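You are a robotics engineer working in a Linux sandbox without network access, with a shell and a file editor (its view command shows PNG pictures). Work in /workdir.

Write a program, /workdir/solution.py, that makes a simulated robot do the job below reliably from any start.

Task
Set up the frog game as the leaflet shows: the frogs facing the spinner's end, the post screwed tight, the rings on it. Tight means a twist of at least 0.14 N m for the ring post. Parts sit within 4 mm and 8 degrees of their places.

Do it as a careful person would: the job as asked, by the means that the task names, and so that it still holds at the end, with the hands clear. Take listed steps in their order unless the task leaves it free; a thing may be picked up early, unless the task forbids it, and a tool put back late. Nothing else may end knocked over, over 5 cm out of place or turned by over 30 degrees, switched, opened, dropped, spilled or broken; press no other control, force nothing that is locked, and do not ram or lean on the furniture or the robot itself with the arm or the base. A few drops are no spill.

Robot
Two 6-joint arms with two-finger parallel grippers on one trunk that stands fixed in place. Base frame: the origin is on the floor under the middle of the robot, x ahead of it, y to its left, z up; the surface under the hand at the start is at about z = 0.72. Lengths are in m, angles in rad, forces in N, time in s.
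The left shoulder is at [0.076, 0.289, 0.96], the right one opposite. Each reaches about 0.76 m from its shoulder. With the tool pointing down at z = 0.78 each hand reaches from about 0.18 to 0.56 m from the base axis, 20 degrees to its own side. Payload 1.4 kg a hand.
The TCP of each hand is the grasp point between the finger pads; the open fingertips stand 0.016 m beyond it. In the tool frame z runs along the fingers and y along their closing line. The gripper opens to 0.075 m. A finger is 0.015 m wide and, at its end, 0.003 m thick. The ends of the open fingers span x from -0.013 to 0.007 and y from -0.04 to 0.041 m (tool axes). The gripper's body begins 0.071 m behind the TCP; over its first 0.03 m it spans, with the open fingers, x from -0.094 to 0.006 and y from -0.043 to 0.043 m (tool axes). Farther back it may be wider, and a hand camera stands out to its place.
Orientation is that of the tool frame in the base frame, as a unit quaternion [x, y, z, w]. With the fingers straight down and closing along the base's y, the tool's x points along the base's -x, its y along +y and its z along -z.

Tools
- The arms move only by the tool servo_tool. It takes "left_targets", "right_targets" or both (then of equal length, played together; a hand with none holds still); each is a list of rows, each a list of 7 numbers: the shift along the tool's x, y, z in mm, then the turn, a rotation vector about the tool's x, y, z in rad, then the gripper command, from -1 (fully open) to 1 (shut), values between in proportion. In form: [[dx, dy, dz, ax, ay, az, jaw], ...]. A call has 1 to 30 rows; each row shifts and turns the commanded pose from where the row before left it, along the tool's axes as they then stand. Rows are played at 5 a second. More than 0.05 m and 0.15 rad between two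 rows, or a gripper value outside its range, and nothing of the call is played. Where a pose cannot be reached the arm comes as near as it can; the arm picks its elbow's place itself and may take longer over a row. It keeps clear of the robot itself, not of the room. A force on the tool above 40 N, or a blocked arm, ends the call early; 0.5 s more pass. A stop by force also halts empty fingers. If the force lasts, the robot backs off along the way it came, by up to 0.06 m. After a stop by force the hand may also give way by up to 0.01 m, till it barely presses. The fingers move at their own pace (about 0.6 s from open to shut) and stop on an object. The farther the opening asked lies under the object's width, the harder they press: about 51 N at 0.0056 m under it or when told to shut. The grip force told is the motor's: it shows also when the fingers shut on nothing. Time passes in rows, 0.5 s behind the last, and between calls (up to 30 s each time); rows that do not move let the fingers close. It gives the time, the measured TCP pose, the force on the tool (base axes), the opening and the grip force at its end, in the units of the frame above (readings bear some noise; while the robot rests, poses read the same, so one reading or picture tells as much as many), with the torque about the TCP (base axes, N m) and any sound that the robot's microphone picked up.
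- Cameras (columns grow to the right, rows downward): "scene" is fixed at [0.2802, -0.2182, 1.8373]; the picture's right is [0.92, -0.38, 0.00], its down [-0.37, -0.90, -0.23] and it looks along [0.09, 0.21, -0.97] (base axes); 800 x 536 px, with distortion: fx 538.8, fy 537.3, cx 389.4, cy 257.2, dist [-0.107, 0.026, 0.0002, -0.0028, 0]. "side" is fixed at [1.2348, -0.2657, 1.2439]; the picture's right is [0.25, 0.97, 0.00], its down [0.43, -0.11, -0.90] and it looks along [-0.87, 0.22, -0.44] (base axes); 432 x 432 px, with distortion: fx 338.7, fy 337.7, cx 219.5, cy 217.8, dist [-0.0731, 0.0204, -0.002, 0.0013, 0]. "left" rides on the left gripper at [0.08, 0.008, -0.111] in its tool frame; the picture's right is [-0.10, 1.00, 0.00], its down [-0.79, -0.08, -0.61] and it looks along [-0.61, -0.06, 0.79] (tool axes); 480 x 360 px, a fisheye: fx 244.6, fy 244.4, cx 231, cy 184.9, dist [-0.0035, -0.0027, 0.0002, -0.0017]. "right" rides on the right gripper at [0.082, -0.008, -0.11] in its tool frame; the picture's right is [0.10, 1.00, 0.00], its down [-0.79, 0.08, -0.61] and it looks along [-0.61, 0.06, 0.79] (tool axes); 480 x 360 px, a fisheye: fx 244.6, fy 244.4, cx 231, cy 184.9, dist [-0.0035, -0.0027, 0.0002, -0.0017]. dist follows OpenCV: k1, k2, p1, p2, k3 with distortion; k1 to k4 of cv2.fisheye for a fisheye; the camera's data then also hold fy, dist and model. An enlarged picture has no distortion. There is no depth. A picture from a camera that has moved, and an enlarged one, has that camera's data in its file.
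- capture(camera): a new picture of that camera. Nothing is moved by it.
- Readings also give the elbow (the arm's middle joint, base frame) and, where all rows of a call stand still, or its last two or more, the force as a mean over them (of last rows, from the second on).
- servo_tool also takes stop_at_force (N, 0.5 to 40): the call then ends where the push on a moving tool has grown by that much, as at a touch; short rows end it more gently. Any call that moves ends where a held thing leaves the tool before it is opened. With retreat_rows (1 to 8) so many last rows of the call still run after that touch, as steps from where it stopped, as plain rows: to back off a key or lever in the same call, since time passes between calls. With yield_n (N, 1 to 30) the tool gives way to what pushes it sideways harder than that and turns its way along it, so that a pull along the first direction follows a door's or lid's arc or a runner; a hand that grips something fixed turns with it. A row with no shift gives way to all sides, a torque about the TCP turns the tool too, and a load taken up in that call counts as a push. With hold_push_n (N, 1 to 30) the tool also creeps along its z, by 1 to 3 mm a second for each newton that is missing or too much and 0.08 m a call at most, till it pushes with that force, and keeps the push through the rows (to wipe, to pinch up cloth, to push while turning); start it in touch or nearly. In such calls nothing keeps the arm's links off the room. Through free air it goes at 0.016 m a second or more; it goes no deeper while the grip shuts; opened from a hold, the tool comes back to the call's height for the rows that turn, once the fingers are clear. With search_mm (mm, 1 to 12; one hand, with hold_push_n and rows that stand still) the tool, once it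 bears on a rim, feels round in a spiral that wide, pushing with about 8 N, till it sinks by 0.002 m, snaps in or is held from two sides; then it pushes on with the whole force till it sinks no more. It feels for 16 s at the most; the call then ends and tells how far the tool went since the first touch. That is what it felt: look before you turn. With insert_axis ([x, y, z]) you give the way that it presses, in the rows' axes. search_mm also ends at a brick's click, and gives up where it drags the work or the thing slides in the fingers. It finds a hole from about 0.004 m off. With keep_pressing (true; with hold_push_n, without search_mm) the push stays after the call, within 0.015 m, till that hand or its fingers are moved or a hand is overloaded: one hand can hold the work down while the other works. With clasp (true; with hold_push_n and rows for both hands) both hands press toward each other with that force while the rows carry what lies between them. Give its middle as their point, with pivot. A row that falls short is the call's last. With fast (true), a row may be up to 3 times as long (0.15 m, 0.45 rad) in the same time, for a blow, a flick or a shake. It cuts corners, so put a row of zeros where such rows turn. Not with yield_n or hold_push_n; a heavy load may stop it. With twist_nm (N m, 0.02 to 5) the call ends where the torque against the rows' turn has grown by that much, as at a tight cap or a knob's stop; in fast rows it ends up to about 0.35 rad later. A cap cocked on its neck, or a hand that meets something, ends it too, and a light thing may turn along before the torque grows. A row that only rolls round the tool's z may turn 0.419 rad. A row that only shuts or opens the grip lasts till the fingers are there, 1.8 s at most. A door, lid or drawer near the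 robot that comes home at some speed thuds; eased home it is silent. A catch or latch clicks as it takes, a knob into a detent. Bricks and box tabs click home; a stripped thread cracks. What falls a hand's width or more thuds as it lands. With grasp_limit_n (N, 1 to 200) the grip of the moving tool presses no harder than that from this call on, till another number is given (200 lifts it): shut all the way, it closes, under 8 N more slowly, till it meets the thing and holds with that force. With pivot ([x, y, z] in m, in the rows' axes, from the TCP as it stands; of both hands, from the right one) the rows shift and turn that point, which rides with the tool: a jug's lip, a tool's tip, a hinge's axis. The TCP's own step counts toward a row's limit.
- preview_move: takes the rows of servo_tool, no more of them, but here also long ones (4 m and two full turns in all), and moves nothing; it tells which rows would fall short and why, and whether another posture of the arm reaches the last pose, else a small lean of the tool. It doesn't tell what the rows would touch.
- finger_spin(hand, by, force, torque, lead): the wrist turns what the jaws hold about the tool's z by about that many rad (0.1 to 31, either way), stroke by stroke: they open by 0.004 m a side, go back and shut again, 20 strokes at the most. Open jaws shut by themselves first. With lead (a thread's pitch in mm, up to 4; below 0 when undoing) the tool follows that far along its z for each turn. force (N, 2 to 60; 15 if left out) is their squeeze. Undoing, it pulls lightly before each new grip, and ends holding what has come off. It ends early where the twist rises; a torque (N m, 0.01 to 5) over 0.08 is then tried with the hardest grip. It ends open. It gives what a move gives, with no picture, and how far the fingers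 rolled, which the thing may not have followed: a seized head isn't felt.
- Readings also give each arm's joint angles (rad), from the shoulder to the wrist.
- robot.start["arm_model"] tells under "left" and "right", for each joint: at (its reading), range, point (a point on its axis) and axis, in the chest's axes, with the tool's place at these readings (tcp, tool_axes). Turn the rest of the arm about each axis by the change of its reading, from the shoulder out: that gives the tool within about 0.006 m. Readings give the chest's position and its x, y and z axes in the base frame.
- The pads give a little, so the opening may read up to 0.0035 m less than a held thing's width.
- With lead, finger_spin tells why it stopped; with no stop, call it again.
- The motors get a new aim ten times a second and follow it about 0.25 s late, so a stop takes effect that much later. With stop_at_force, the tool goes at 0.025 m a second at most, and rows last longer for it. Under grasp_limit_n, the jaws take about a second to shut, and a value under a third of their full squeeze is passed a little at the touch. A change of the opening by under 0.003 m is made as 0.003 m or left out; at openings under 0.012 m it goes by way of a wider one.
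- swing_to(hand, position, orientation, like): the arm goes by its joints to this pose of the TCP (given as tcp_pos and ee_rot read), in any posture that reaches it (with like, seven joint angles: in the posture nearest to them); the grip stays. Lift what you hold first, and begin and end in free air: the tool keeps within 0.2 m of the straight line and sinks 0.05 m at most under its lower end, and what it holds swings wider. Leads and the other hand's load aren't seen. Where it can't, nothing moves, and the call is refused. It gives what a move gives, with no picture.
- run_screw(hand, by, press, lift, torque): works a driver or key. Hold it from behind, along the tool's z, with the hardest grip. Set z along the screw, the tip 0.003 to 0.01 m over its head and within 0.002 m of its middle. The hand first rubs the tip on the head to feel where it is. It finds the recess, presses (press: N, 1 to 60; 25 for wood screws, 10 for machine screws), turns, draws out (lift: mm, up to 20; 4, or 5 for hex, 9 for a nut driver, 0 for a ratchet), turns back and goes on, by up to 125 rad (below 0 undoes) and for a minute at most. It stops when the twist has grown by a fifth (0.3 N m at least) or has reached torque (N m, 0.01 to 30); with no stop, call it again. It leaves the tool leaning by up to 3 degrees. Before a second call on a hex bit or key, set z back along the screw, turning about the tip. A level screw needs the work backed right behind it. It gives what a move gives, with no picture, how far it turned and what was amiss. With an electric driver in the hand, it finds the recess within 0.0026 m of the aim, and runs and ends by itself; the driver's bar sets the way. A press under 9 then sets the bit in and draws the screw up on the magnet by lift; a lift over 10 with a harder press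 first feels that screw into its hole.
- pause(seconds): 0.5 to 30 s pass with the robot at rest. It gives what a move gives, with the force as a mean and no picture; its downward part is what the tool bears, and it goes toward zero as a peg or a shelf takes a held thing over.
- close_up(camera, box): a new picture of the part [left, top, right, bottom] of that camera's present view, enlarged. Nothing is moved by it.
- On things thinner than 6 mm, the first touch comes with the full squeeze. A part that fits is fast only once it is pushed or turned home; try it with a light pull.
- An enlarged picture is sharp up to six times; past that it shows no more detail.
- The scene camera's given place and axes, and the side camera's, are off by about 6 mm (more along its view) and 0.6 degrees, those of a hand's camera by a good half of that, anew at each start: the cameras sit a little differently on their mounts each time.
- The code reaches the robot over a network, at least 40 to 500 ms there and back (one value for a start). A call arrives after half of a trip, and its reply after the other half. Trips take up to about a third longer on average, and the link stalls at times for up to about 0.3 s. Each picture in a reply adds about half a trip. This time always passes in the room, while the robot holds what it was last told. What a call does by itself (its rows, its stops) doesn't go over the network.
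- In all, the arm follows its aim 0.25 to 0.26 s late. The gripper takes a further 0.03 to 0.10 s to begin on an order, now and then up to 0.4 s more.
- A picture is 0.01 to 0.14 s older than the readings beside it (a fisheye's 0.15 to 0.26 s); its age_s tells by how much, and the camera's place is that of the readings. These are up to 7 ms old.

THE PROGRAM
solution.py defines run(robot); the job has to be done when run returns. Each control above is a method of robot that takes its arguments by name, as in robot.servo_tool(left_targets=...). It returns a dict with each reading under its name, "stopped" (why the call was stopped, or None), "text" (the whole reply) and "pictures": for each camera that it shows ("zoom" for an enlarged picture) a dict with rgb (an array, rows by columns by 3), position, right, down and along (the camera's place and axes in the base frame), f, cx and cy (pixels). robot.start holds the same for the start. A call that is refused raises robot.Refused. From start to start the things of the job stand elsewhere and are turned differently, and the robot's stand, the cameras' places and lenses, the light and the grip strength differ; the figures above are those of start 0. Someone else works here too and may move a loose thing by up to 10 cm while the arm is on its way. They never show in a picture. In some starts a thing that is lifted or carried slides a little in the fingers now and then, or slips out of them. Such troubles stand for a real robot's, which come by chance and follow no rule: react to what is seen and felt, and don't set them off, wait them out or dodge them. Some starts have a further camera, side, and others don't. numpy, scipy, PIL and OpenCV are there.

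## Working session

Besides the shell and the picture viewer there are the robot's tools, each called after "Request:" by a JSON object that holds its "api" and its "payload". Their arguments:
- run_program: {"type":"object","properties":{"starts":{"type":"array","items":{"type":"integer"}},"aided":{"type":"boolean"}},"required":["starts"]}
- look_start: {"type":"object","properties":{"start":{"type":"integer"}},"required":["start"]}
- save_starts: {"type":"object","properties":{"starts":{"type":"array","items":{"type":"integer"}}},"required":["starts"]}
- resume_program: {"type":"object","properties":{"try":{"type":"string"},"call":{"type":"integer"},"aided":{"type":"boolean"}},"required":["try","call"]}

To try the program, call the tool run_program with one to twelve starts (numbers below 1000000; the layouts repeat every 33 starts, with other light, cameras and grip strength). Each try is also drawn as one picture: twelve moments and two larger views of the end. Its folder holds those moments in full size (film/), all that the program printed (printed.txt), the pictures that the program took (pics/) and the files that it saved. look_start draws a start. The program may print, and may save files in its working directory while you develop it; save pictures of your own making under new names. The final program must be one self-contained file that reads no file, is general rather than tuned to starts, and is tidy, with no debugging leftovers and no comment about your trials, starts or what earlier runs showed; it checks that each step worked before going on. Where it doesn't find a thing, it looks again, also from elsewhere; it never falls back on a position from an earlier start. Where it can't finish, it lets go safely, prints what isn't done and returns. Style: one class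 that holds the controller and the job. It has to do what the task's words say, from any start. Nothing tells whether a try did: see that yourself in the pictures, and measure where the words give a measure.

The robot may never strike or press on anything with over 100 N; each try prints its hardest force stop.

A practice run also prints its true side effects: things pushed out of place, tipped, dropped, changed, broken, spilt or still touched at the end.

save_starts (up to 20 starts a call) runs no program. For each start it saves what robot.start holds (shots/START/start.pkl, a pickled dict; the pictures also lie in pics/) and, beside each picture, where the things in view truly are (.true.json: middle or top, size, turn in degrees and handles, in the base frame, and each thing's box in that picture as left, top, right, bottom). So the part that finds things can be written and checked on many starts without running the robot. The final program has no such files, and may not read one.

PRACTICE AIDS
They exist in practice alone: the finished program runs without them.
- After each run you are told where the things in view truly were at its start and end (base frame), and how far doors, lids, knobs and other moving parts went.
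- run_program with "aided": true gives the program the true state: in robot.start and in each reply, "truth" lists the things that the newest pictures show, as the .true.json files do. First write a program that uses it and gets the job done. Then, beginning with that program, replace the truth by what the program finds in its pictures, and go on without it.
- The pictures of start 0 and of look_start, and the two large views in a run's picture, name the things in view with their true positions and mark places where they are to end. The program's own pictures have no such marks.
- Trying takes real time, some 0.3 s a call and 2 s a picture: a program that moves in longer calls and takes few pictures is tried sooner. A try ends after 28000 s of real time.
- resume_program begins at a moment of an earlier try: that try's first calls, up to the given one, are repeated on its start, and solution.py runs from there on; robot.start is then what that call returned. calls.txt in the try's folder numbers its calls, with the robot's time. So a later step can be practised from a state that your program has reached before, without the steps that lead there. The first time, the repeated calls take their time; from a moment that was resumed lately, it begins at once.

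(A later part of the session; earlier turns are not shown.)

```bash
cd /workdir && cat src/h_handle.py
```

```text
    # ------------------------------------------------------------ planning

    def rate(self, arm, tools, openings, lift, maps):
        """What it costs to work at each tool pose, coming from lift above it; infinite where the arm cannot."""
        costs = np.full(len(tools), np.inf)
        good = np.flatnonzero(tools[:, 2, 2] < -0.1)
        room = np.minimum(self.joints(arm, tools[good])[1], self.joints(arm, shift(z=lift) @ tools[good])[1])
        good, room = good[room > 0.04], room[room > 0.04]
        for first in range(0, len(good), 500):
            some = good[first:first + 500]
            free = self.clearance(arm, tools[some], maps, openings[some]) > 0
            costs[some] = np.where(free[0], 2.0 * ~free[1] + 0.5 * ~free[2] + 0.2 / room[first:first + 500]
                                   + 2 * (1 + tools[some, 2, 2]), np.inf)
        return costs

    def rate_places(self, arm, kind, places, lift, maps, grips=slice(None), letting_go=False):
        """The cost of each grip (columns) at each place of a part (rows)."""
        openings = kind.widths[grips] + LET_GO if letting_go else kind.openings[grips]
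        tools = (np.asarray(places)[:, None] @ kind.grips[grips]).reshape(-1, 4, 4)
        return self.rate(arm, tools, np.tile(openings, len(places)), lift, maps).reshape(len(places), -1)

    def rate_step(self, step, maps):
        """The cost of a step for each arm, turn of the part and grip."""
        puts = np.full((2, len(step.kind.symmetry), len(step.kind.grips)), np.inf)
        goals = step.base.T @ step.place @ step.kind.symmetry
        for arm, put in zip(self.arms, puts):
            put[:, step.grips] = np.max([self.rate_places(arm, step.kind, goals @ S, step.lift, maps, step.grips, True)
                                         for S in step.sweep], axis=0)
        return puts

    def rate_picks(self, thing, maps):
        """The cost of taking a thing, for each arm and grip."""
        return np.array([self.rate_places(arm, thing.kind, [thing.T], HOVER, maps)[0] + thing.kind.costs
                         + thing.wear[arm.hand] + 0.3 * arm.parked for arm in self.arms])

    def plan(self, thing, step, clear_of=()):
        """The cheapest way to begin taking a thing to its place: straight there, or to a rest for a new grip.

        With clear_of, some reliefs, it is always to a rest where these are not in the way.
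        """
        kind, maps = thing.kind, self.maps([thing])
        picks, puts = self.rate_picks(thing, maps)[:, None], self.rate_step(step, maps)
        side, way, grip = np.unravel_index(np.argmin(picks + puts), puts.shape)
        best = Record(cost=np.inf if clear_of else (picks + puts).min(), thing=thing, arm=self.arms[side], grip=grip,
                      turn=kind.symmetry[way], rest=None)
        if best.cost > 7 and kind.name not in (*BOARDS, 'deck') and np.isfinite(picks).any():
            rests, down, up = self.rate_rests(thing, self.maps([thing], clear_of))
            up = up + np.where(kind.costs < ROUGH, kind.costs, np.inf)
            onward = (up + puts.min(1, keepdims=True)).min((0, 2))
            for _ in range(3 if len(rests) else 0):
                via = down + onward[:, None] + REGRIP
                if (picks + via).min() < best.cost:
                    side, way, grip = np.unravel_index(np.argmin(picks + via), via.shape)
                    best = Record(cost=(picks + via).min(), thing=thing, arm=self.arms[side], grip=grip, rest=rests[way])
                onward = (up + via.min(1, keepdims=True)).min((0, 2))
        return best

    def rate_rests(self, thing, maps):
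        """Poses in which to set a thing down, and for each arm, pose and grip the costs of that and of taking it up.

        A thing that has tipped over may also be laid as it lies, or be let go on an edge so that it rocks upright.
        """
        kind, spots = thing.kind, self.free_spots(thing, maps)
        tipped = bool(kind.falls and thing.T[2, 2] < 0.9)
        steady = kind.rests + [shift(z=-TABLE) @ thing.T] * tipped
        edges = [lying(kind.model, lean) for lean in (25 * X, -34 * X, 28 * Y, -28 * Y)] * tipped
        rests, table = [], []
        for rest in steady + edges:
            tools = rest @ kind.grips
            above = self.clearance(self.arms[0], shift(z=TABLE) @ tools, height_maps([]), kind.openings)[0] > 0
            grips = np.flatnonzero(above & (tools[:, 2, 2] < -0.1) & ((kind.costs < ROUGH) | (rest is kind.rests[0])))
            places = np.array([pose(spot) @ S @ shift(*-apply(rest, kind.middle)[:2]) @ rest
                               for spot in spots for S in turns(Z, 12)]).reshape(-1, 4, 4)
            costs = np.full((2, len(places), len(tools)), np.inf)
            for arm, cost in zip(self.arms, costs if spots else ()):
                cost[:, grips] = self.rate_places(arm, kind, places, HOVER, maps, grips)
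            rests.append(places)
            table.append(costs)
        return (np.concatenate(rests), np.concatenate(table, 1),
                np.concatenate(table[:len(steady)] + table[:1] * len(edges), 1))

    def free_spots(self, thing, maps):
        """Up to 10 roomy spots, well apart, on the part of the table where the kit was laid out."""
        taken = (maps[0] > TABLE + MM) | ~self.mat
        room = cv2.distanceTransform((~taken).astype(np.uint8), cv2.DIST_L2, 5) * CELL
        places = (np.indices(MAP_SIZE).transpose(1, 2, 0) + 0.5) * CELL + MAP_LOW
        worth = np.where(room > thing.kind.radius + 0.004, np.minimum(room, 0.07) + 0.1 - 0.1 * places[..., 0], 0)
        spots = []
        while len(spots) < 10 and worth.max() > 0:
            spot = places[np.unravel_index(np.argmax(worth), worth.shape)]
            worth[np.linalg.norm(places - spot, axis=2) < 0.05] = 0
            spots.append((*spot, TABLE))
        return spots

    def mark_mat(self):
        """Notes the area among the things as they were found: that much is surely table."""
        corners = np.concatenate([apply(thing.T, thing.kind.model.corners)[:, :2] for thing in self.standing()])
        self.mat = np.zeros(MAP_SIZE, np.uint8)
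        cv2.fillConvexPoly(self.mat, cv2.convexHull(((corners - MAP_LOW) / CELL).astype(np.int32)[:, ::-1].copy()), 1)
        self.mat = self.mat > 0

    # ------------------------------------------------------------ taking and setting down

    def reach_over(self, arm, T, lift):
        """A tool pose raised by lift, or by as much of it as the arm can."""
        tools = np.array([shift(z=z) @ T for z in np.linspace(lift, 0, 9)])
        return tools[np.argmax(self.joints(arm, tools)[1] > 0.03)]

    def grasp(self, arm, thing, index):
        """Looks at a thing from over one of its grips and shuts the hand on it; False if it lies otherwise than thought."""
        kind = thing.kind
        grip, width, opening = kind.grips[index], kind.widths[index], kind.openings[index]
        corners, skin, planned = apply(thing.T, kind.model.corners), apply(thing.T, kind.skin), thing.T @ grip
        lift = np.clip(corners[:, 2].max() + 0.012 - apply(planned, PAD * MM)[2], 0.03, 0.065)
        hover = self.reach_over(arm, planned, lift)
        wide = max(opening, 60 * MM)
        wide = wide if self.clearance(arm, hover[None], self.maps(), wide)[1] > 0 else opening
        self.take_over(arm)
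        blind = self.in_sight(skin, (hover @ arm.mount)[:3, 3], [thing]).mean() < 0.4
        aside = (blind or kind.face.any()) and self.go_and_see(skin, 0.21, [arm], [thing], face=thing.T[:3, :3] @ kind.face)
        if not aside:
            self.travel(arm, hover, wide)
        seen = self.insist(arm, self.shoot(arm, around(corners, 0.02)), thing, 0.014)
        self.update(thing, seen, grip[:3, 3])
        goal = seen @ grip
        moved = gap(planned, goal)
        if np.linalg.norm(moved[:3]) > 0.015 or np.linalg.norm(moved[3:]) > 0.15 or not np.isfinite(
                self.rate_places(arm, kind, [thing.T], 0.02, self.maps([thing]), [index])[0, 0]):
            return False
        hover, rough = pose(Z * (hover - goal)[2, 3]) @ goal, kind.costs[index] >= ROUGH
        if aside:
            self.travel(arm, hover, opening)
            if not blind:
                goal = self.see_edge_on(arm, thing, seen) @ grip
        else:
            self.glide(arm, hover, speed=0.5, opening=opening)
        self.glide(arm, shift(z=-1.5 * MM * rough) @ goal, speed=0.4, free=not rough)
        self.settle(arm, goal, (3 if rough else 1.3) * MM)
        self.note('at grip', miss=gap(goal, self.tool(arm)) / ([MM] * 3 + [DEG] * 3))
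        self.jaws(arm, 0.0)
        self.note('shut', width=arm.width / MM, force=self.reply[arm.hand + '_grip_force'], miss=gap(goal, self.tool(arm)) / ([MM] * 3 + [DEG] * 3))
        if not (4 * MM if rough else width - 4 * MM) < arm.width < width + 2 * MM:
            self.jaws(arm, opening)
            self.glide(arm, hover, speed=0.5)
            self.wear_out(arm, thing, index)
            return False
        arm.grip = arm.taken = inverse(nudge(grip, gap(goal, self.tool(arm)) * (1, 0, 1, 0, 1, 0)))
        arm.held, arm.idle_bias, arm.held_width, arm.aim, arm.origin = thing, arm.bias, width, arm.q, goal
        arm.least_width, arm.unsure = EMPTY if rough else max(arm.width - 3 * MM, EMPTY), False
        return True

    def see_edge_on(self, arm, board, T):
        """The pose T of a board, corrected across its thickness by a look along it."""
        model, screens = board.kind.model, self.screens(arm, [board])
        view = self.shoot(arm, around(apply(T, model.corners), 0.02))
        fit = max((refine(view, model, U, U, spread((0.7, 3, 0.7), (0.7, 0.3, 1)), screens, (6, 4, 2.5, 1.4, 0.8))
                   for U in (T @ shift(y=y * MM) for y in range(-6, 7, 3))), key=lambda fit: fit.support)
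        self.note('edge-on', view, model, fit, screens, off=gap(T, fit.T) / ([MM] * 3 + [DEG] * 3))
        return fit.T if fit.support > board.kind.known and fit.count > 25 else T

    def wear_out(self, arm, thing, index):
        """Makes a grip that has failed, and those like it, dearer for the next plan."""
        grips = thing.kind.grips
        apart = np.linalg.norm((grips - grips[index])[:, :3] * (1, 1, 1, 20), axis=(1, 2))
        thing.wear[arm.hand] += np.exp(-apart ** 2 / 0.2)

    def lift(self, arm):
        arm.held.placed, arm.held.rack, arm.held.relief = False, None, None
        self.glide(arm, self.reach_over(arm, self.tool(arm), 0.06), speed=0.25)

    def in_hand(self, arm, shifts, turns):
        """Information on the held thing's pose, from how far it may shift and turn about the pads (tool axes)."""
        slopes = np.eye(6)
        slopes[:3, 3:] = np.cross(np.eye(3), apply(inverse(arm.taken), PAD * MM)).T
        slopes = np.kron(np.eye(2), arm.taken[:3, :3]) @ slopes
        return slopes.T @ spread(shifts, turns) @ slopes

    def see_held(self, arm, view):
        """Corrects the pose of the held thing in the hand, by much only if it has clearly slid; gives how well it fits."""
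        kind, tool, screens = arm.held.kind, self.tool(arm), self.screens(arm, self.things)
        T = tool @ arm.taken
        fit, slid = [refine(view, kind.model, T, T, trust, screens, blurs) for trust, blurs in (
            (self.in_hand(arm, (1.2, 0.4, 1.5), (0.4, 0.5, 0.4)), (4, 2.5, 1.5, 0.8)),
            (self.in_hand(arm, (4, 0.4, 4), (0.5, 4, 0.5)), (12, 8, 5, 3, 2, 1.3, 0.8)))]
        doubt = 0.035 + 0.6 * np.linalg.norm(gap(T, slid.T)[3:])
        if slid.support > max(fit.support + doubt, 0.45) and not kind.face.any():
            fit, arm.taken = slid, inverse(tool) @ slid.T
        self.note('held ' + kind.name, view, kind.model, fit, screens, off=gap(T, fit.T) / ([MM] * 3 + [DEG] * 3), slid=fit is slid)
        if fit.support > 0.45:
            arm.grip = inverse(tool) @ fit.T
        arm.held.T = tool @ arm.grip
        return fit.support

    def watch(self, arm, step, goal):
        """Has the other arm see from the side how a part sits in this hand, over its place; gives whether it did."""
        kind, tool = arm.held.kind, self.tool(arm)
        T = tool @ arm.grip
        other = self.go_and_see(apply(T, kind.skin), 0.28, [other for other in self.arms if other is not arm],
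                                face=tool[:3, 1], beside=apply(tool, arm.body.points))
        if other:
            view = self.shoot(other, around(apply(goal, kind.model.corners), max(0.05, 0.1 - kind.radius)))
            tool = self.see_base(other, view, step.base) @ step.place @ inverse(goal) @ tool
            T, trust = tool @ arm.grip, self.in_hand(arm, (12, 0.5, 12), (0.5, 8, 0.5))
            guesses = [tool @ at(*PAD) @ spin(Y * angle * DEG) @ at(*-PAD) @ arm.grip for angle in range(-16, 17, 4)]
            screens, reach = self.screens(other, [arm.held]), 0.012 / pixel_size(view, T[:3, 3])
            fit = max((refine(view, kind.model, slide(view, kind.model, U, reach, 3, screens)[1], U, trust, screens,
                              (6, 4, 2.5, 1.4, 0.8)) for U in guesses), key=lambda fit: fit.support)
            self.note('watch', view, kind.model, fit, screens, off=gap(T, fit.T) / ([MM] * 3 + [DEG] * 3))
            if fit.support > 0.62:
                arm.grip = arm.taken = inverse(tool) @ fit.T
            self.park(other)
        return bool(other) and fit.support > 0.62

    def let_go(self, arm, T):
        """Opens the hand round a thing that now rests at T, and rises clear of it."""
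        thing, arm.held, arm.bias = arm.held, None, arm.idle_bias
        thing.T = T
        self.relax(arm, min(arm.held_width + LET_GO, OPEN))
        lift = apply(T, thing.kind.model.corners)[:, 2].max() + 0.015 - apply(self.tool(arm), PAD * MM)[2]
        arm.aim = arm.q
        self.glide(arm, self.reach_over(arm, self.tool(arm), np.clip(lift, 0.03, 0.07)), speed=0.4)

    def set_down(self, arm, T):
        """Stands the held thing on the table at T."""
        kind = arm.held.kind
        self.travel(arm, shift(z=0.02) @ T @ inverse(arm.grip))
        self.see_held(arm, self.shoot(arm, around(apply(self.tool(arm) @ arm.grip, kind.model.corners), 0.015)))
        self.glide(arm, shift(z=0.006) @ T @ inverse(arm.grip), speed=0.3)
        self.press(arm, (T, np.zeros(6), 2), (T, wrench(-1.5 * T[2, :3], kind.middle), 2))
        self.let_go(arm, resting(kind, self.tool(arm) @ arm.grip))

    def put_back(self, arm):
        """Lowers the held thing, however it hangs, at the spot that it came from, and lets it go."""
        thing, T = arm.held, arm.origin @ arm.grip
        arm.least_width, arm.grip = EMPTY, inverse(arm.origin) @ shift(z=-0.03) @ T
        self.travel(arm, self.reach_over(arm, arm.origin, 0.05))
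        for height in np.linspace(0.04, 0, 6):
            self.glide(arm, self.reach_over(arm, arm.origin, height), speed=0.3, free=False)
            if (self.tool(arm) - self.tool(arm, arm.aim))[2, 3] > 4 * MM:
                break
        thing.lost = True
        self.let_go(arm, T)
< truncated lines 243-273 >
...ragged(places[-1], point, 0.01 * S[:3, 0]))
                    moved = gap(self.home, places[-1])
                    if (np.linalg.norm(moved[:2]) > 0.038 or abs(moved[5]) > 20 * DEG
                            or headroom(maps, apply(places[-1], rim))[1].min() < -MM):
                        break
                    cost = self.strain(places[-1], picks) + 0.1 * costs.min() + 8 * length
                    if cost < best.cost and np.isfinite(self.rate_places(self.arms[side], kind, places, HOVER, maps, [grip])).all():
                        best = Record(cost=cost, arm=self.arms[side], grip=grip, point=point, way=length * S[:3, 0])
        return None if best.way is None else best

    def drag(self, arm, point, way):
        """Slides the held tray by a point of it, pulling just as hard as that takes."""
        start, length = resting(self.tray.kind, self.tool(arm) @ arm.grip), np.linalg.norm(way)
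        pull, gone, T = 4 * unit(way), 0.0, start
        while gone < length - MM and np.linalg.norm(pull) < 22:
            goal = dragged(start, point, unit(way) * min(gone + 5 * MM, length + 2 * MM))
            goal = turned(goal, [wrap(heading(T) - heading(goal)) / DEG], point)[0]
            self.press(arm, (goal, wrench(pull @ goal[:3, :3], point), 2))
            T = self.tool(arm) @ arm.grip
            pull = pull + 160 * (apply(goal, point) - apply(T, point)) * (1, 1, 0)
            gone = (apply(T, point) - apply(start, point)) @ unit(way)
            self.note('drag', pull=pull, gone=gone / MM, off=gap(start, T) / ([MM] * 3 + [DEG] * 3))
        self.press(arm, (resting(self.tray.kind, T), np.zeros(6), 4))
        self.let_go(arm, resting(self.tray.kind, self.tool(arm) @ arm.grip))

    # ------------------------------------------------------------ putting parts in

    def aim_at(self, arm, step, over):
        """Looks at the held part and at its place, and brings it to over(place); gives the place as this arm sees it."""
        kind = arm.held.kind
        goal = step.base.T @ step.place
        for again in range(3):
            held = apply(self.tool(arm) @ arm.grip, kind.model.corners)
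            view = self.shoot(arm, np.r_[held, around(apply(goal, kind.model.corners), max(0.03, 0.1 - kind.radius))])
            support = self.see_held(arm, view)
            seen = self.see_base(arm, view, step.base)
            self.update(step.base, seen, step.place[:3, 3])
            goal = seen @ step.place
            doubt = support < 0.56 or step.tries > (1 if kind.face.any() else 2)
            watched = doubt and not again and kind.name in ENTRIES and self.watch(arm, step, goal)
            if support < 0.4 and not (watched or again) and kind.name in SMALL_PARTS and step.tries < 3:
                arm.unsure = True
                raise RuntimeError(f'the {kind.name} is not seen in the hand as it was taken')
            tool = over(goal) @ inverse(arm.grip)
            way = np.linalg.norm((tool - self.tool(arm))[:2, 3])
            self.glide(arm, tool, speed=0.4)
            if way < 5 * MM:
                break
        self.settle(arm, tool, 1.5 * MM)
        return goal

    def jiggle(self, arm, T, down, stir):
        """Bears lightly on the held part at T and stirs it ever harder, so that it finds its seat."""
        sizes, angles = np.r_[np.linspace(0.3, 1, 26), 0.5, 0], np.arange(28) * np.pi / 4
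        self.press(arm, *[(T, wrench(np.r_[size * np.multiply(stir, (np.cos(angle), np.sin(angle))), -down]), 1)
                          for size, angle in zip(sizes, angles)])

    def insert(self, arm, step):
        """Puts the held part into its socket: it lands on one corner, slides till that is caught, and comes upright."""
        kind = arm.held.kind
        depth, half, lean, skew = ENTRIES[kind.name]
        depth, half = depth * MM, np.array(half) * MM
        inset = np.array((3.5, 2.5) if kind.face.any() else (4.2, 4.2)) * MM

        def entering(place, sides, height, short=0.0, shares=(1, 1, 1)):
            corner, angles = np.r_[sides * half, 0], np.r_[sides * lean, sides.prod() * skew] * shares * DEG
            tilt = spin(Z * angles[2]) @ spin(Y * angles[0]) @ spin(-X * angles[1])
            return place @ pose(corner + np.r_[-short * sides * inset, height]) @ tilt @ pose(-corner)

        goal = step.base.T @ step.place
        ways = np.array(list(itertools.product((1, -1), repeat=2)))
        tools = np.array([entering(goal, sides, depth, 1) @ inverse(arm.grip) for sides in ways])
        costs = self.rate(arm, tools, np.full(4, arm.width), 0.01, self.maps())
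        for k, sides in enumerate(ways):
            give = self.give(arm, tools[k], apply(goal, np.r_[sides * half, 0])) @ goal[:3, :2] @ (sides * (1, 0.5))
            costs[k] += 3 * unit(give)[2]
        sides = ways[np.argsort(costs)[(step.tries - 1) % max(1, np.isfinite(costs).sum())]]
        self.travel(arm, entering(goal, sides, depth + 0.015, 1) @ inverse(arm.grip))
        goal = self.aim_at(arm, step, lambda place: entering(place, sides, depth + 0.003, 1))
        low, high, edge = np.r_[sides * half, 0], np.r_[sides * half * (-1, 1), 0], np.r_[sides * half * (0, 1), 0]
        along, across, rim = sides[0] * X, sides[1] * Y, depth - 4.5 * MM

        def within(height):
            miss = apply(inverse(goal) @ self.tool(arm) @ arm.grip, [low, high]) - [low, high]
            return miss[:, 2].max() < height and np.abs(miss[:, 1]).max() < 5 * MM

        def tell(tag):
            T = inverse(goal) @ self.tool(arm) @ arm.grip
            self.note(f'{tag:8}', low=(apply(T, low) - low) / MM * np.r_[sides, 1], high=(apply(T, high) - high) / MM * np.r_[sides, 1],
                      rot=turn_of(T) / DEG, sides=sides)
        tell('over')
        self.press(arm, (entering(goal, sides, rim, 1), np.zeros(6), 4))
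        tell('landed')
        self.press(arm, (entering(goal, sides, rim, -0.3), wrench(0.8 * along + 0.4 * across - 1.6 * Z, low), 4),
                   (entering(goal, sides, rim, -0.5), wrench(3 * along + 0.8 * across - 1.8 * Z, low), 4))
        tell('corner')
        self.press(arm, (entering(goal, sides, rim, -0.5, (0, 1, 1)), wrench(2.5 * along + 0.6 * across, low) + wrench(-2.8 * Z, edge), 5))
        tell('level')
        self.press(arm, (entering(goal, sides, rim, 0, (0, 1, 0)), wrench(0.5 * along + 2 * across - 2.5 * Z, edge), 5))
        tell('edge')
        self.press(arm, (entering(goal, sides, rim, 0, 0), wrench(0.3 * along + across - 2.5 * Z, edge), 6))
        tell('upright')
        if within(depth - 3.5 * MM):
            self.press(arm, (goal, wrench(-2.5 * Z), int(depth / 0.006) + 1))
            tell('home')
            if not within(min(0.4 * depth, 4 * MM)):
                self.jiggle(arm, goal, 2.5, (1.3, 1.3))
                tell('jiggled')
            if within(min(0.4 * depth, 6 * MM)):
                return True
        self.relax(arm)
        self.glide(arm, shift(z=depth + 0.01) @ goal @ inverse(arm.grip), speed=0.3)
        return False

    def lower(self, arm, step):
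        """Lowers the held part straight onto its pegs, stud or forks, and stirs it till it sinks."""
        kind = arm.held.kind
        mouth, force, stir = LOWERINGS[kind.name]
        mouth, stir = mouth * MM, np.array(stir) * min(0.85 + 0.15 * step.tries, 1.6)
        goal = step.base.T @ step.place
        self.travel(arm, shift(z=mouth + 0.012) @ goal @ inverse(arm.grip))
        goal = self.aim_at(arm, step, lambda place: shift(z=mouth + 0.004) @ place)

        def height():
            return apply(inverse(goal) @ self.tool(arm) @ arm.grip, kind.middle)[2] - kind.middle[2]

        def tell(tag):
            self.note(f'{tag:8}', off=gap(goal, self.tool(arm) @ arm.grip) / ([MM] * 3 + [DEG] * 3))
        tell('over')
        self.press(arm, (goal @ shift(z=mouth - 0.005), np.zeros(6), 4), (goal @ shift(z=mouth / 3), wrench(-force / 2 * Z), 3))
        tell('landed')
        if height() > 0.55 * mouth:
            self.jiggle(arm, goal @ shift(z=0.7 * mouth), force, stir)
            tell('jiggled')
        self.press(arm, (goal, wrench(-1.5 * force * Z), 3))
        tell('home')
        home = height() < 0.5 * mouth
        if not home:
            self.relax(arm)
            self.glide(arm, shift(z=mouth + 0.01) @ goal @ inverse(arm.grip), speed=0.3)
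        return home

    # ------------------------------------------------------------ screwing

    def run_down(self, arm, twists):
        """Turns the held post clockwise by its shaft till it sits and the fingers slip; notes each stroke's twist."""
        seat = upright(self.tool(arm) @ arm.grip)
        angles, opening, rest = np.arange(-22, 23) * 0.1, arm.held_width + LET_GO, np.zeros(6)
        tools = np.array([seat @ spin(-Z * angle) @ inverse(arm.grip) for angle in angles])
        costs = self.rate(arm, tools, np.full(len(tools), opening), 0.005, self.maps())
        stops = np.r_[angles[0], angles[(costs > max(2, costs[22] + 1)) | np.isinf(costs)], angles[-1]]
        last = max(stops[stops > 0].min() - 0.1, 0.5)
        first = max(stops[stops < 0].max() + 0.1, last - 2.4)
        angle, total, slips, least = 0.0, 0.0, 0, 0 if twists else 15
        while True:
            self.press(arm, (seat @ spin(-Z * angle), wrench(-2 * Z), 2),
                       (seat @ spin(-Z * last), rest, int((last - angle) / 0.14) + 1))
            twists.append(arm.twist)
            total, angle = total + last - angle, first
            slips += total > least and arm.twist > np.median(twists[:8]) + SNUG
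            self.note('stroke', total=total, M=arm.twist, first=first, last=last)
            if slips > 1 or total > least + 9:
                return
            self.jaws(arm, opening)
            self.press(arm, *[(seat @ spin(-Z * first), rest, rows) for rows in (int((last - first) / 0.14) + 1, 1)])
            self.learn(arm)
            self.jaws(arm, 0.0)

    def grasp_post(self, post, grips, sweep):
        """Takes the post on its stud by one of these grips, with room to turn by sweep; gives the arm."""
        for _ in range(4):
            places, maps = [post.T @ spin(-Z * angle) for angle in np.linspace(0, sweep, 3)], self.maps([post])
            costs = np.array([self.rate_places(arm, post.kind, places, HOVER, maps, grips).max(0) + arm.parked
                              + post.wear[arm.hand][grips] for arm in self.arms])
            side, index = np.unravel_index(np.argmin(costs), costs.shape)
            if np.isfinite(costs.min()) and self.grasp(self.arms[side], post, grips[index]):
                return self.arms[side]
        raise RuntimeError('the post could not be taken on its stud')

    def find_turn(self, arm, post):
        """Sees how the foot of the post is turned."""
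        view = self.shoot(arm, around(apply(post.T, post.kind.model.corners), 0.01))
        fit = hunt(view, post.kind.model, turned(post.T, range(0, 60, 10)), 0.008, spread(2, (0.5, 0.5, 10)),
                   self.screens(arm, [post]), 10)
        self.note('turn', view, post.kind.model, fit, yaw=np.degrees(heading(fit.T)) % 60)
        post.T = pose(post.T[:3, 3], upright(fit.T)[:3, :3])

    def tighten(self, arm, twist):
        """Turns the post, held by its foot, in small steps till this twist is felt; gives whether it was."""
        seat = self.tool(arm) @ arm.grip
        for angle in np.arange(1, 21) * 0.02:
            self.press(arm, (seat @ spin(-Z * angle), np.zeros(6), 1))
            self.note('tighten', angle=angle, M=arm.twist, w=arm.width / MM)
            if arm.twist > twist:
                return True
        return False

    def screw_on(self, step):
        """Screws the post, which stands on its stud, down and then tight; gives whether it got tight."""
        post = step.part
        arm = self.holder() or self.grasp_post(post, step.grips, STROKE)
        post.placed = True
        self.run_down(arm, step.twists)
        self.let_go(arm, step.base.T @ step.place)
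        self.find_turn(arm, post)
        arm = self.grasp_post(post, np.flatnonzero(post.kind.widths == 24 * MM), 0.4)
        tight = self.tighten(arm, np.median(step.twists[:8]) + TIGHT)
        self.let_go(arm, post.T)
        return tight

    def lower_ring(self, arm, step):
        """Takes the held ring, which is on the post, as far down as there is room for the hand."""
        goal = step.base.T @ step.place
        heights = np.arange(0, (step.seat - step.place)[2, 3], -2 * MM)
        tools = np.array([shift(z=z) @ goal @ inverse(arm.grip) for z in heights])
        costs = self.rate(arm, tools, np.full(len(tools), arm.held_width + LET_GO), 0.0, self.maps())
        lowest = max(np.argmax(np.r_[costs, np.inf] > costs[0] + 1.5) - 1, 0)
        self.note('ring', down=heights[lowest] / MM, left=(heights[lowest] - heights[-1]) / MM)
        self.press(arm, (shift(z=heights[lowest]) @ goal, np.zeros(6), 2 + lowest // 3))

    def inspect(self, arm, thing, step):
        """Looks whether a part that was let go sits at its place; else notes where it is, or that it is lost."""
        kind, eyes = thing.kind, []
        corners, skin = apply(thing.T, kind.model.corners), apply(thing.T, kind.skin)
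        for again in range(3):
            if again or kind.face.any():
                self.go_and_see(skin, 0.21, [arm], [thing], eyes, thing.T[:3, :3] @ kind.face)
            view = self.shoot(arm, np.r_[corners, around(thing.T[:3, 3], 0.06)])
            eyes.append(view.camera[:3, 3])
            seat, screens = self.see_base(arm, view, step.base, sure=False) @ step.seat, self.screens(arm, [thing])
            seats = [seat @ S for S in turns(X, 24)[:6 if kind.name == 'spinner' else 1]]
            home = max((refine(view, kind.model, T, T, in_frame(spread((1.5, 1.5, 0.8), (0.5, 0.5, 1)), T), screens,
                               (6, 4, 2.5, 1.4, 0.8)) for T in seats), key=lambda fit: fit.support)
            guesses = [shift(z=share * step.depth) @ home.T for share in (0.5, 1, -1)[:3 if kind.name == 'ring' else 2]]
            other = max((hunt(view, kind.model, [T], 0.01, spread(3, 4), screens, level=False) for T in guesses),
                        key=lambda fit: fit.support)
            fit = other if other.support > home.support + 0.04 else home
            off = np.abs(apply(fit.T, kind.feet) - apply(seat, kind.feet)).max(0)
            astray = off[2] > 0.55 * step.depth or off[:2].max() > 6 * MM
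            self.note('inspect', view, kind.model, home, screens, off=gap(seat, home.T) / ([MM] * 3 + [DEG] * 3))
            self.note('  other', view, kind.model, other, screens, off=gap(seat, other.T) / ([MM] * 3 + [DEG] * 3), z=off / MM, astray=astray)
            if fit.support > kind.known and not astray:
                return True
            if fit.support > kind.known and again and not self.overlaps(kind, fit.T, [thing]):
                thing.T = fit.T
                return False
        thing.lost = True
        return False
```

```bash
cd /workdir && cat src/i_job.py; cat dev/p3.py dev/hooks.py
```

```text
    # ------------------------------------------------------------ the job

    def make_step(self, name, base, place):
        """A step of the leaflet. The hand needs room at each pose of its sweep, and lift over that."""
        kind = self.kinds[name]
        depth = {**ENTRIES, **LOWERINGS}[name][0] * MM
        step = Record(kind=kind, base={'tray': self.tray, 'deck': self.deck}[base], place=place, seat=place, part=None,
                      depth=depth, lift=depth + 0.012, grips=np.flatnonzero(kind.costs < ROUGH), sweep=[np.eye(4)], tries=0)
        if name == 'post':
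            step.grips = np.flatnonzero((kind.grips[:, 2, 2] < -0.999) & (kind.grips[:, 2, 3] > 0.05) & (kind.costs < ROUGH))
            step.sweep, step.twists = [spin(-Z * angle) for angle in np.linspace(-0.1, STROKE, 4)], []
        if name == 'ring':
            step.place, step.depth = at(*STUD + Z * 47), 9 * MM
        if name == 'spinner':
            step.depth = 10 * MM
        return step

    def holder(self):
        return next((arm for arm in self.arms if arm.held), None)

    def loose(self, name):
        return [thing for thing in self.things if thing.kind.name == name and not thing.placed]

    def pick_up(self, plan):
        self.note('plan ' + plan.thing.kind.name, hand=plan.arm.hand, cost=plan.cost, rest=plan.rest is not None,
                  tilt=np.degrees(np.arccos(-(plan.thing.T @ plan.thing.kind.grips[plan.grip])[2, 2])), rough=plan.thing.kind.costs[plan.grip] >= ROUGH)
        arm = plan.arm
        if self.grasp(arm, plan.thing, plan.grip):
            arm.rest = plan.rest
            if plan.rest is None:
                arm.grip = arm.taken = arm.grip @ inverse(plan.turn)
            self.lift(arm)

    def take(self, step):
        """Picks up the part for a step that is easiest to get."""
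        loose = self.loose(step.kind.name)
        if step.part and step.part.lost:
            self.find_again(step.part)
        elif all(thing.lost for thing in loose):
            self.find_again(loose[0])
        loose = [step.part] if step.part and not step.part.lost else [thing for thing in loose if not thing.lost]
        if not loose:
            raise RuntimeError(f'no {step.kind.name} was found')
        plan = min((self.plan(thing, step) for thing in loose), key=lambda plan: plan.cost)
        if not np.isfinite(plan.cost):
            raise RuntimeError(f'no way was found to take the {step.kind.name} to its place')
        step.part = plan.thing
        self.pick_up(plan)

    def plan_rescue(self):
        """A plan to fetch a loose part that the game would shield once it stands; None if there is no such part."""
        deck = self.tray.T @ DECK
        game = [relief(self.deck.kind.model, deck)] + [relief(self.kinds[name].model, deck @ place)
                                                       for name, base, place in STEPS if base == 'deck']
        for name in SMALL_PARTS[1:]:
            for thing in (thing for thing in self.loose(name) if not thing.lost):
                now, later = [self.rate_picks(thing, self.maps([thing], more)).min() for more in ((), game)]
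                if later > now + 4:
                    plan = self.plan(thing, self.make_step(*next(row for row in STEPS if row[0] == name)), game)
                    if np.isfinite(plan.cost):
                        return plan

    def clear_back(self):
        """Does what is next needed to fetch such parts; gives whether none is left."""
        arm = self.holder()
        plan = None if arm else self.plan_rescue()
        if arm:
            self.set_down(arm, arm.rest)
        elif plan:
            self.pick_up(plan)
        return not (arm or plan)

    def place_tray(self):
        """Drags the tray once, if the boards could not be put in well as it stands; gives whether it stands well."""
        if self.tray.lost:
            self.find_again(self.tray)
        pull = self.plan_drag()
        if pull:
            self.note('pull', hand=pull.arm.hand, point=pull.point / MM, way=pull.way / MM, cost=pull.cost)
        if pull and self.grasp(pull.arm, self.tray, pull.grip):
            self.drag(pull.arm, pull.point, pull.way)
            self.find_again(self.tray)
            self.note('dragged', moved=gap(self.home, self.tray.T) / ([MM] * 3 + [DEG] * 3))
        return pull is None

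    def put(self, arm, step):
        """One try at putting the held part in its place; gives whether it was then seen there."""
        thing, name = arm.held, step.kind.name
        step.tries += 1
        if not (self.insert if name in ENTRIES else self.lower)(arm, step):
            return False
        if name == 'post':
            return self.screw_on(step)
        if name == 'ring':
            self.lower_ring(arm, step)
        self.let_go(arm, step.base.T @ step.seat)
        thing.placed = self.inspect(arm, thing, step)
        return thing.placed

    def advance(self, step):
        """Does what a step needs next; gives whether the step is then done."""
        arm = self.holder()
        if step.base.lost:
            self.find_again(step.base)
        elif step.part and step.part.placed:
            if not step.part.lost:
                return self.screw_on(step)
            self.find_again(step.part)
        elif not arm:
            self.take(step)
        elif arm.rest is not None:
            self.set_down(arm, arm.rest)
        else:
            self.take_over(arm)
            return self.put(arm, step)
        return False

    def recover(self):
        """Lets go of what is fast on the game, notes what has left a hand, and puts back what is not held well."""
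        arm = self.holder()
        if arm and arm.held.placed:
            self.let_go(arm, arm.held.T)
        elif arm and arm.width < EMPTY:
            thing, arm.held, arm.bias = arm.held, None, arm.idle_bias
            thing.T, thing.lost = resting(thing.kind, self.tool(arm) @ arm.grip), True
        elif arm and (arm.unsure or self.slipped(arm)):
            arm.unsure = True
            self.put_back(arm)

    def persist(self, action, *arguments):
        """Repeats an action till it reports that it is done, and gets over the troubles that come up."""
        troubles = []
        for _ in range(30):
            try:
                self.recover()
                if action(*arguments):
                    return
            except RuntimeError as trouble:
                troubles.append(str(trouble))
                self.note('TROUBLE ' + str(trouble))
                self.read(self.robot.pause(seconds=1))
                if len(troubles) > 8 or troubles.count(troubles[-1]) > 3:
                    raise
        raise RuntimeError('many tries have failed')

    def complete(self, row):
        if not self.deck.placed:
            self.persist(self.clear_back)
        self.persist(self.advance, self.make_step(*row))

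    def prepare(self):
        self.survey()
        focus = self.missing()[0].T[:2, 3]
        self.search_scene(focus)
        for arm in self.arms:
            self.calibrate(arm)
        self.search_by_hand(focus)
        self.mark_mat()

    def retire(self):
        """Frees the hands and takes them clear; gives whether they are."""
        if self.holder():
            self.put_back(self.holder())
        for arm in self.arms:
            self.park(arm)
        return True

    def run(self):
        left = list(STEPS)
        try:
            self.prepare()
            self.persist(self.place_tray)
            while left:
                self.complete(left[0])
                del left[0]
        except (RuntimeError, self.robot.Refused) as trouble:
            print(f'Stopped, as {trouble}. Not done:', ', '.join(name for name, _, _ in left))
        try:
            self.persist(self.retire)
        except (RuntimeError, self.robot.Refused) as trouble:
            print(f'The hands are not clear, as {trouble}.')


def run(robot):
    FrogGame(robot).run()
STOP=19
def run(robot):
    g,tag=begin(robot)
    try:
        if tag is None:g.prepare();tag=-1;checkpoint(g,-1)
        if tag==-1:g.persist(g.place_tray);tag=0;checkpoint(g,0)
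        for k in range(tag,STOP):
            g.complete(STEPS[k]);checkpoint(g,k+1)
        print('DONE')
    except Exception as e:
        print('FAILED',e);trace(_tb.format_exc())
    finally:_pickle.dump(LOG,open('log.pkl','wb'))
    try:
        g.persist(g.retire)
        g.note('end',g.overview())
    except Exception as e:trace(_tb.format_exc())
import pickle as _pickle, time as _time
np.set_printoptions(precision=2,suppress=True,linewidth=170)
LOG=[]
class Spy:
    def __init__(s,robot): s.r=robot; s.start=robot.start; s.Refused=robot.Refused; s.n=0; s.game=None; s.clock=robot.start.get('clock',0)
    def __getattr__(s,name):
        f=getattr(s.r,name)
        def g(**kw):
            r=f(**kw); s.n+=1;
            if r.get('stopped') or 'ound' in r.get('text',''):trace(f'[{s.n}] REPLY',r.get('stopped'),[l for l in r['text'].split(chr(10)) if 'ound' in l][:2])
            s.clock=r.get('clock',s.clock)
            LOG.append(dict(n=s.n,call=name,kw=kw,reply={k:v for k,v in r.items() if k!='pictures'},
                 arms={a.hand:{k:getattr(a,k,None) for k in('aim','bias','slack','command','offsets','base','mount')} for a in s.game.arms} if s.game else None))
            return r
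        return g
def _draw(view,model,T,screens=(),s=1.5,img=None,col=None):
    im=cv2.resize(view.rgb[...,::-1],None,fx=s,fy=s,interpolation=cv2.INTER_CUBIC) if img is None else img
    e=seen_edges(view,model,T,screens)
    for uv,n,k in zip(e.uv,e.normal,e.kind):
        q=(uv+0.5)*s-0.5;t=n[::-1]*[1,-1]*0.8
        cv2.line(im,tuple(np.round((q-t)*16).astype(int)),tuple(np.round((q+t)*16).astype(int)),col or ((255,0,255) if k else (255,255,0)),1,cv2.LINE_AA,4)
    return im
_trace=open('trace.txt','w')
def trace(*a):
    print(*a,file=_trace,flush=True)
def _note(self,tag,view=None,model=None,fit=None,screens=(),**more):
    n=self.robot.n
    text=' '.join(f'{k}={np.round(v,2) if isinstance(v,(float,np.ndarray)) else v}' for k,v in more.items())
    if fit is not None:text=f'sup={fit.support:.2f} n={fit.count} sh={fit.share:.2f} '+text
    trace(f"[{n} {self.reply['clock']:.0f}s] {tag} {text}")
    if view is not None and fit is None:
        cv2.imwrite(f'v{n:04d}.jpg',view.rgb[...,::-1])
        _pickle.dump(dict(rgb=view.rgb,f=view.f,centre=view.centre,camera=view.camera,T=None,things=[(t.kind.name,t.T) for t in self.things if not t.lost],
            arms={a.hand:(self.tool(a),a.width) for a in self.arms}),open(f'v{n:04d}.pkl','wb'))
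    elif view is not None:
        view.drawn=_draw(view,model,fit.T,screens,img=getattr(view,'drawn',None))
        cv2.imwrite(f'v{n:04d}.jpg',view.drawn)
        _pickle.dump(dict(rgb=view.rgb,f=view.f,centre=view.centre,camera=view.camera,T=fit.T,things=[(t.kind.name,t.T) for t in self.things if not t.lost],
            arms={a.hand:(self.tool(a),a.width) for a in self.arms}),open(f'v{n:04d}.pkl','wb'))
FrogGame.note=_note
import glob as _glob, io as _io, os as _os, traceback as _tb
class _P(_pickle.Pickler):
    def persistent_id(s,o):
        return s.ids.get(id(o))
class _U(_pickle.Unpickler):
    def persistent_load(s,k): return s.kinds[k]
def checkpoint(g,tag):
    st={k:v for k,v in vars(g).items() if k not in('robot','kinds')};st['reply']={k:v for k,v in g.reply.items() if k!='pictures'}
    with open(f"ck_{g.robot.n:04d}_{tag}_{g.robot.clock:.2f}.pkl",'wb') as f:
        p=_P(f);p.ids={id(k):n for n,k in g.kinds.items()};p.dump((g.robot.n,tag,st))
    _pickle.dump(LOG,open('log.pkl','wb'));trace(f'== checkpoint {tag} call {g.robot.n} cpu {_time.process_time():.0f}')
def begin(robot):
    spy=Spy(robot);clock=robot.start.get('clock',0)
    if clock>0:
        s=_os.getcwd().split('_start')[-1].split('_')[0]
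        f=min(sorted(_glob.glob(f'/workdir/runs/*_start{s}/ck_*.pkl'))[::-1],key=lambda f:abs(float(f[:-4].split('_')[-1])-clock))
        assert abs(float(f[:-4].split('_')[-1])-clock)<4.0,(f,clock)
        g=FrogGame.__new__(FrogGame);g.robot=spy;g.kinds=make_kinds()
        u=_U(open(f,'rb'));u.kinds=g.kinds;spy.n,tag,st=u.load();vars(g).update(st);spy.game=g;trace('resumed',f);g.plate=relief(trunk_shape(),np.eye(4))
        for a in g.arms:a.push=getattr(a,'push',np.zeros(6))
        for t in g.things:t.relief=None;t.fallen=getattr(t,'fallen',False);t.lost=getattr(t,'lost',False);t.wear={h:np.zeros(len(t.kind.grips)) for h in HANDS}
        for t in g.things:
            if not hasattr(t,'rack'):t.rack=None if t.placed else {'divider':'rack','side board':'rack','back board':'rack','rack':'rack','leg':'leg rack','leg rack':'leg rack','deck':'stand','stand':'stand'}.get(t.kind.name)
        if abs(g.tray.T[2,3]-TABLE)<0.001:
            for t in g.things:
                if t.placed:t.T=shift(z=0.002)@t.T
            for a in g.arms:a.base=shift(z=0.002)@a.base
        return g,tag
    g=FrogGame(spy);spy.game=g
    return g,None
```

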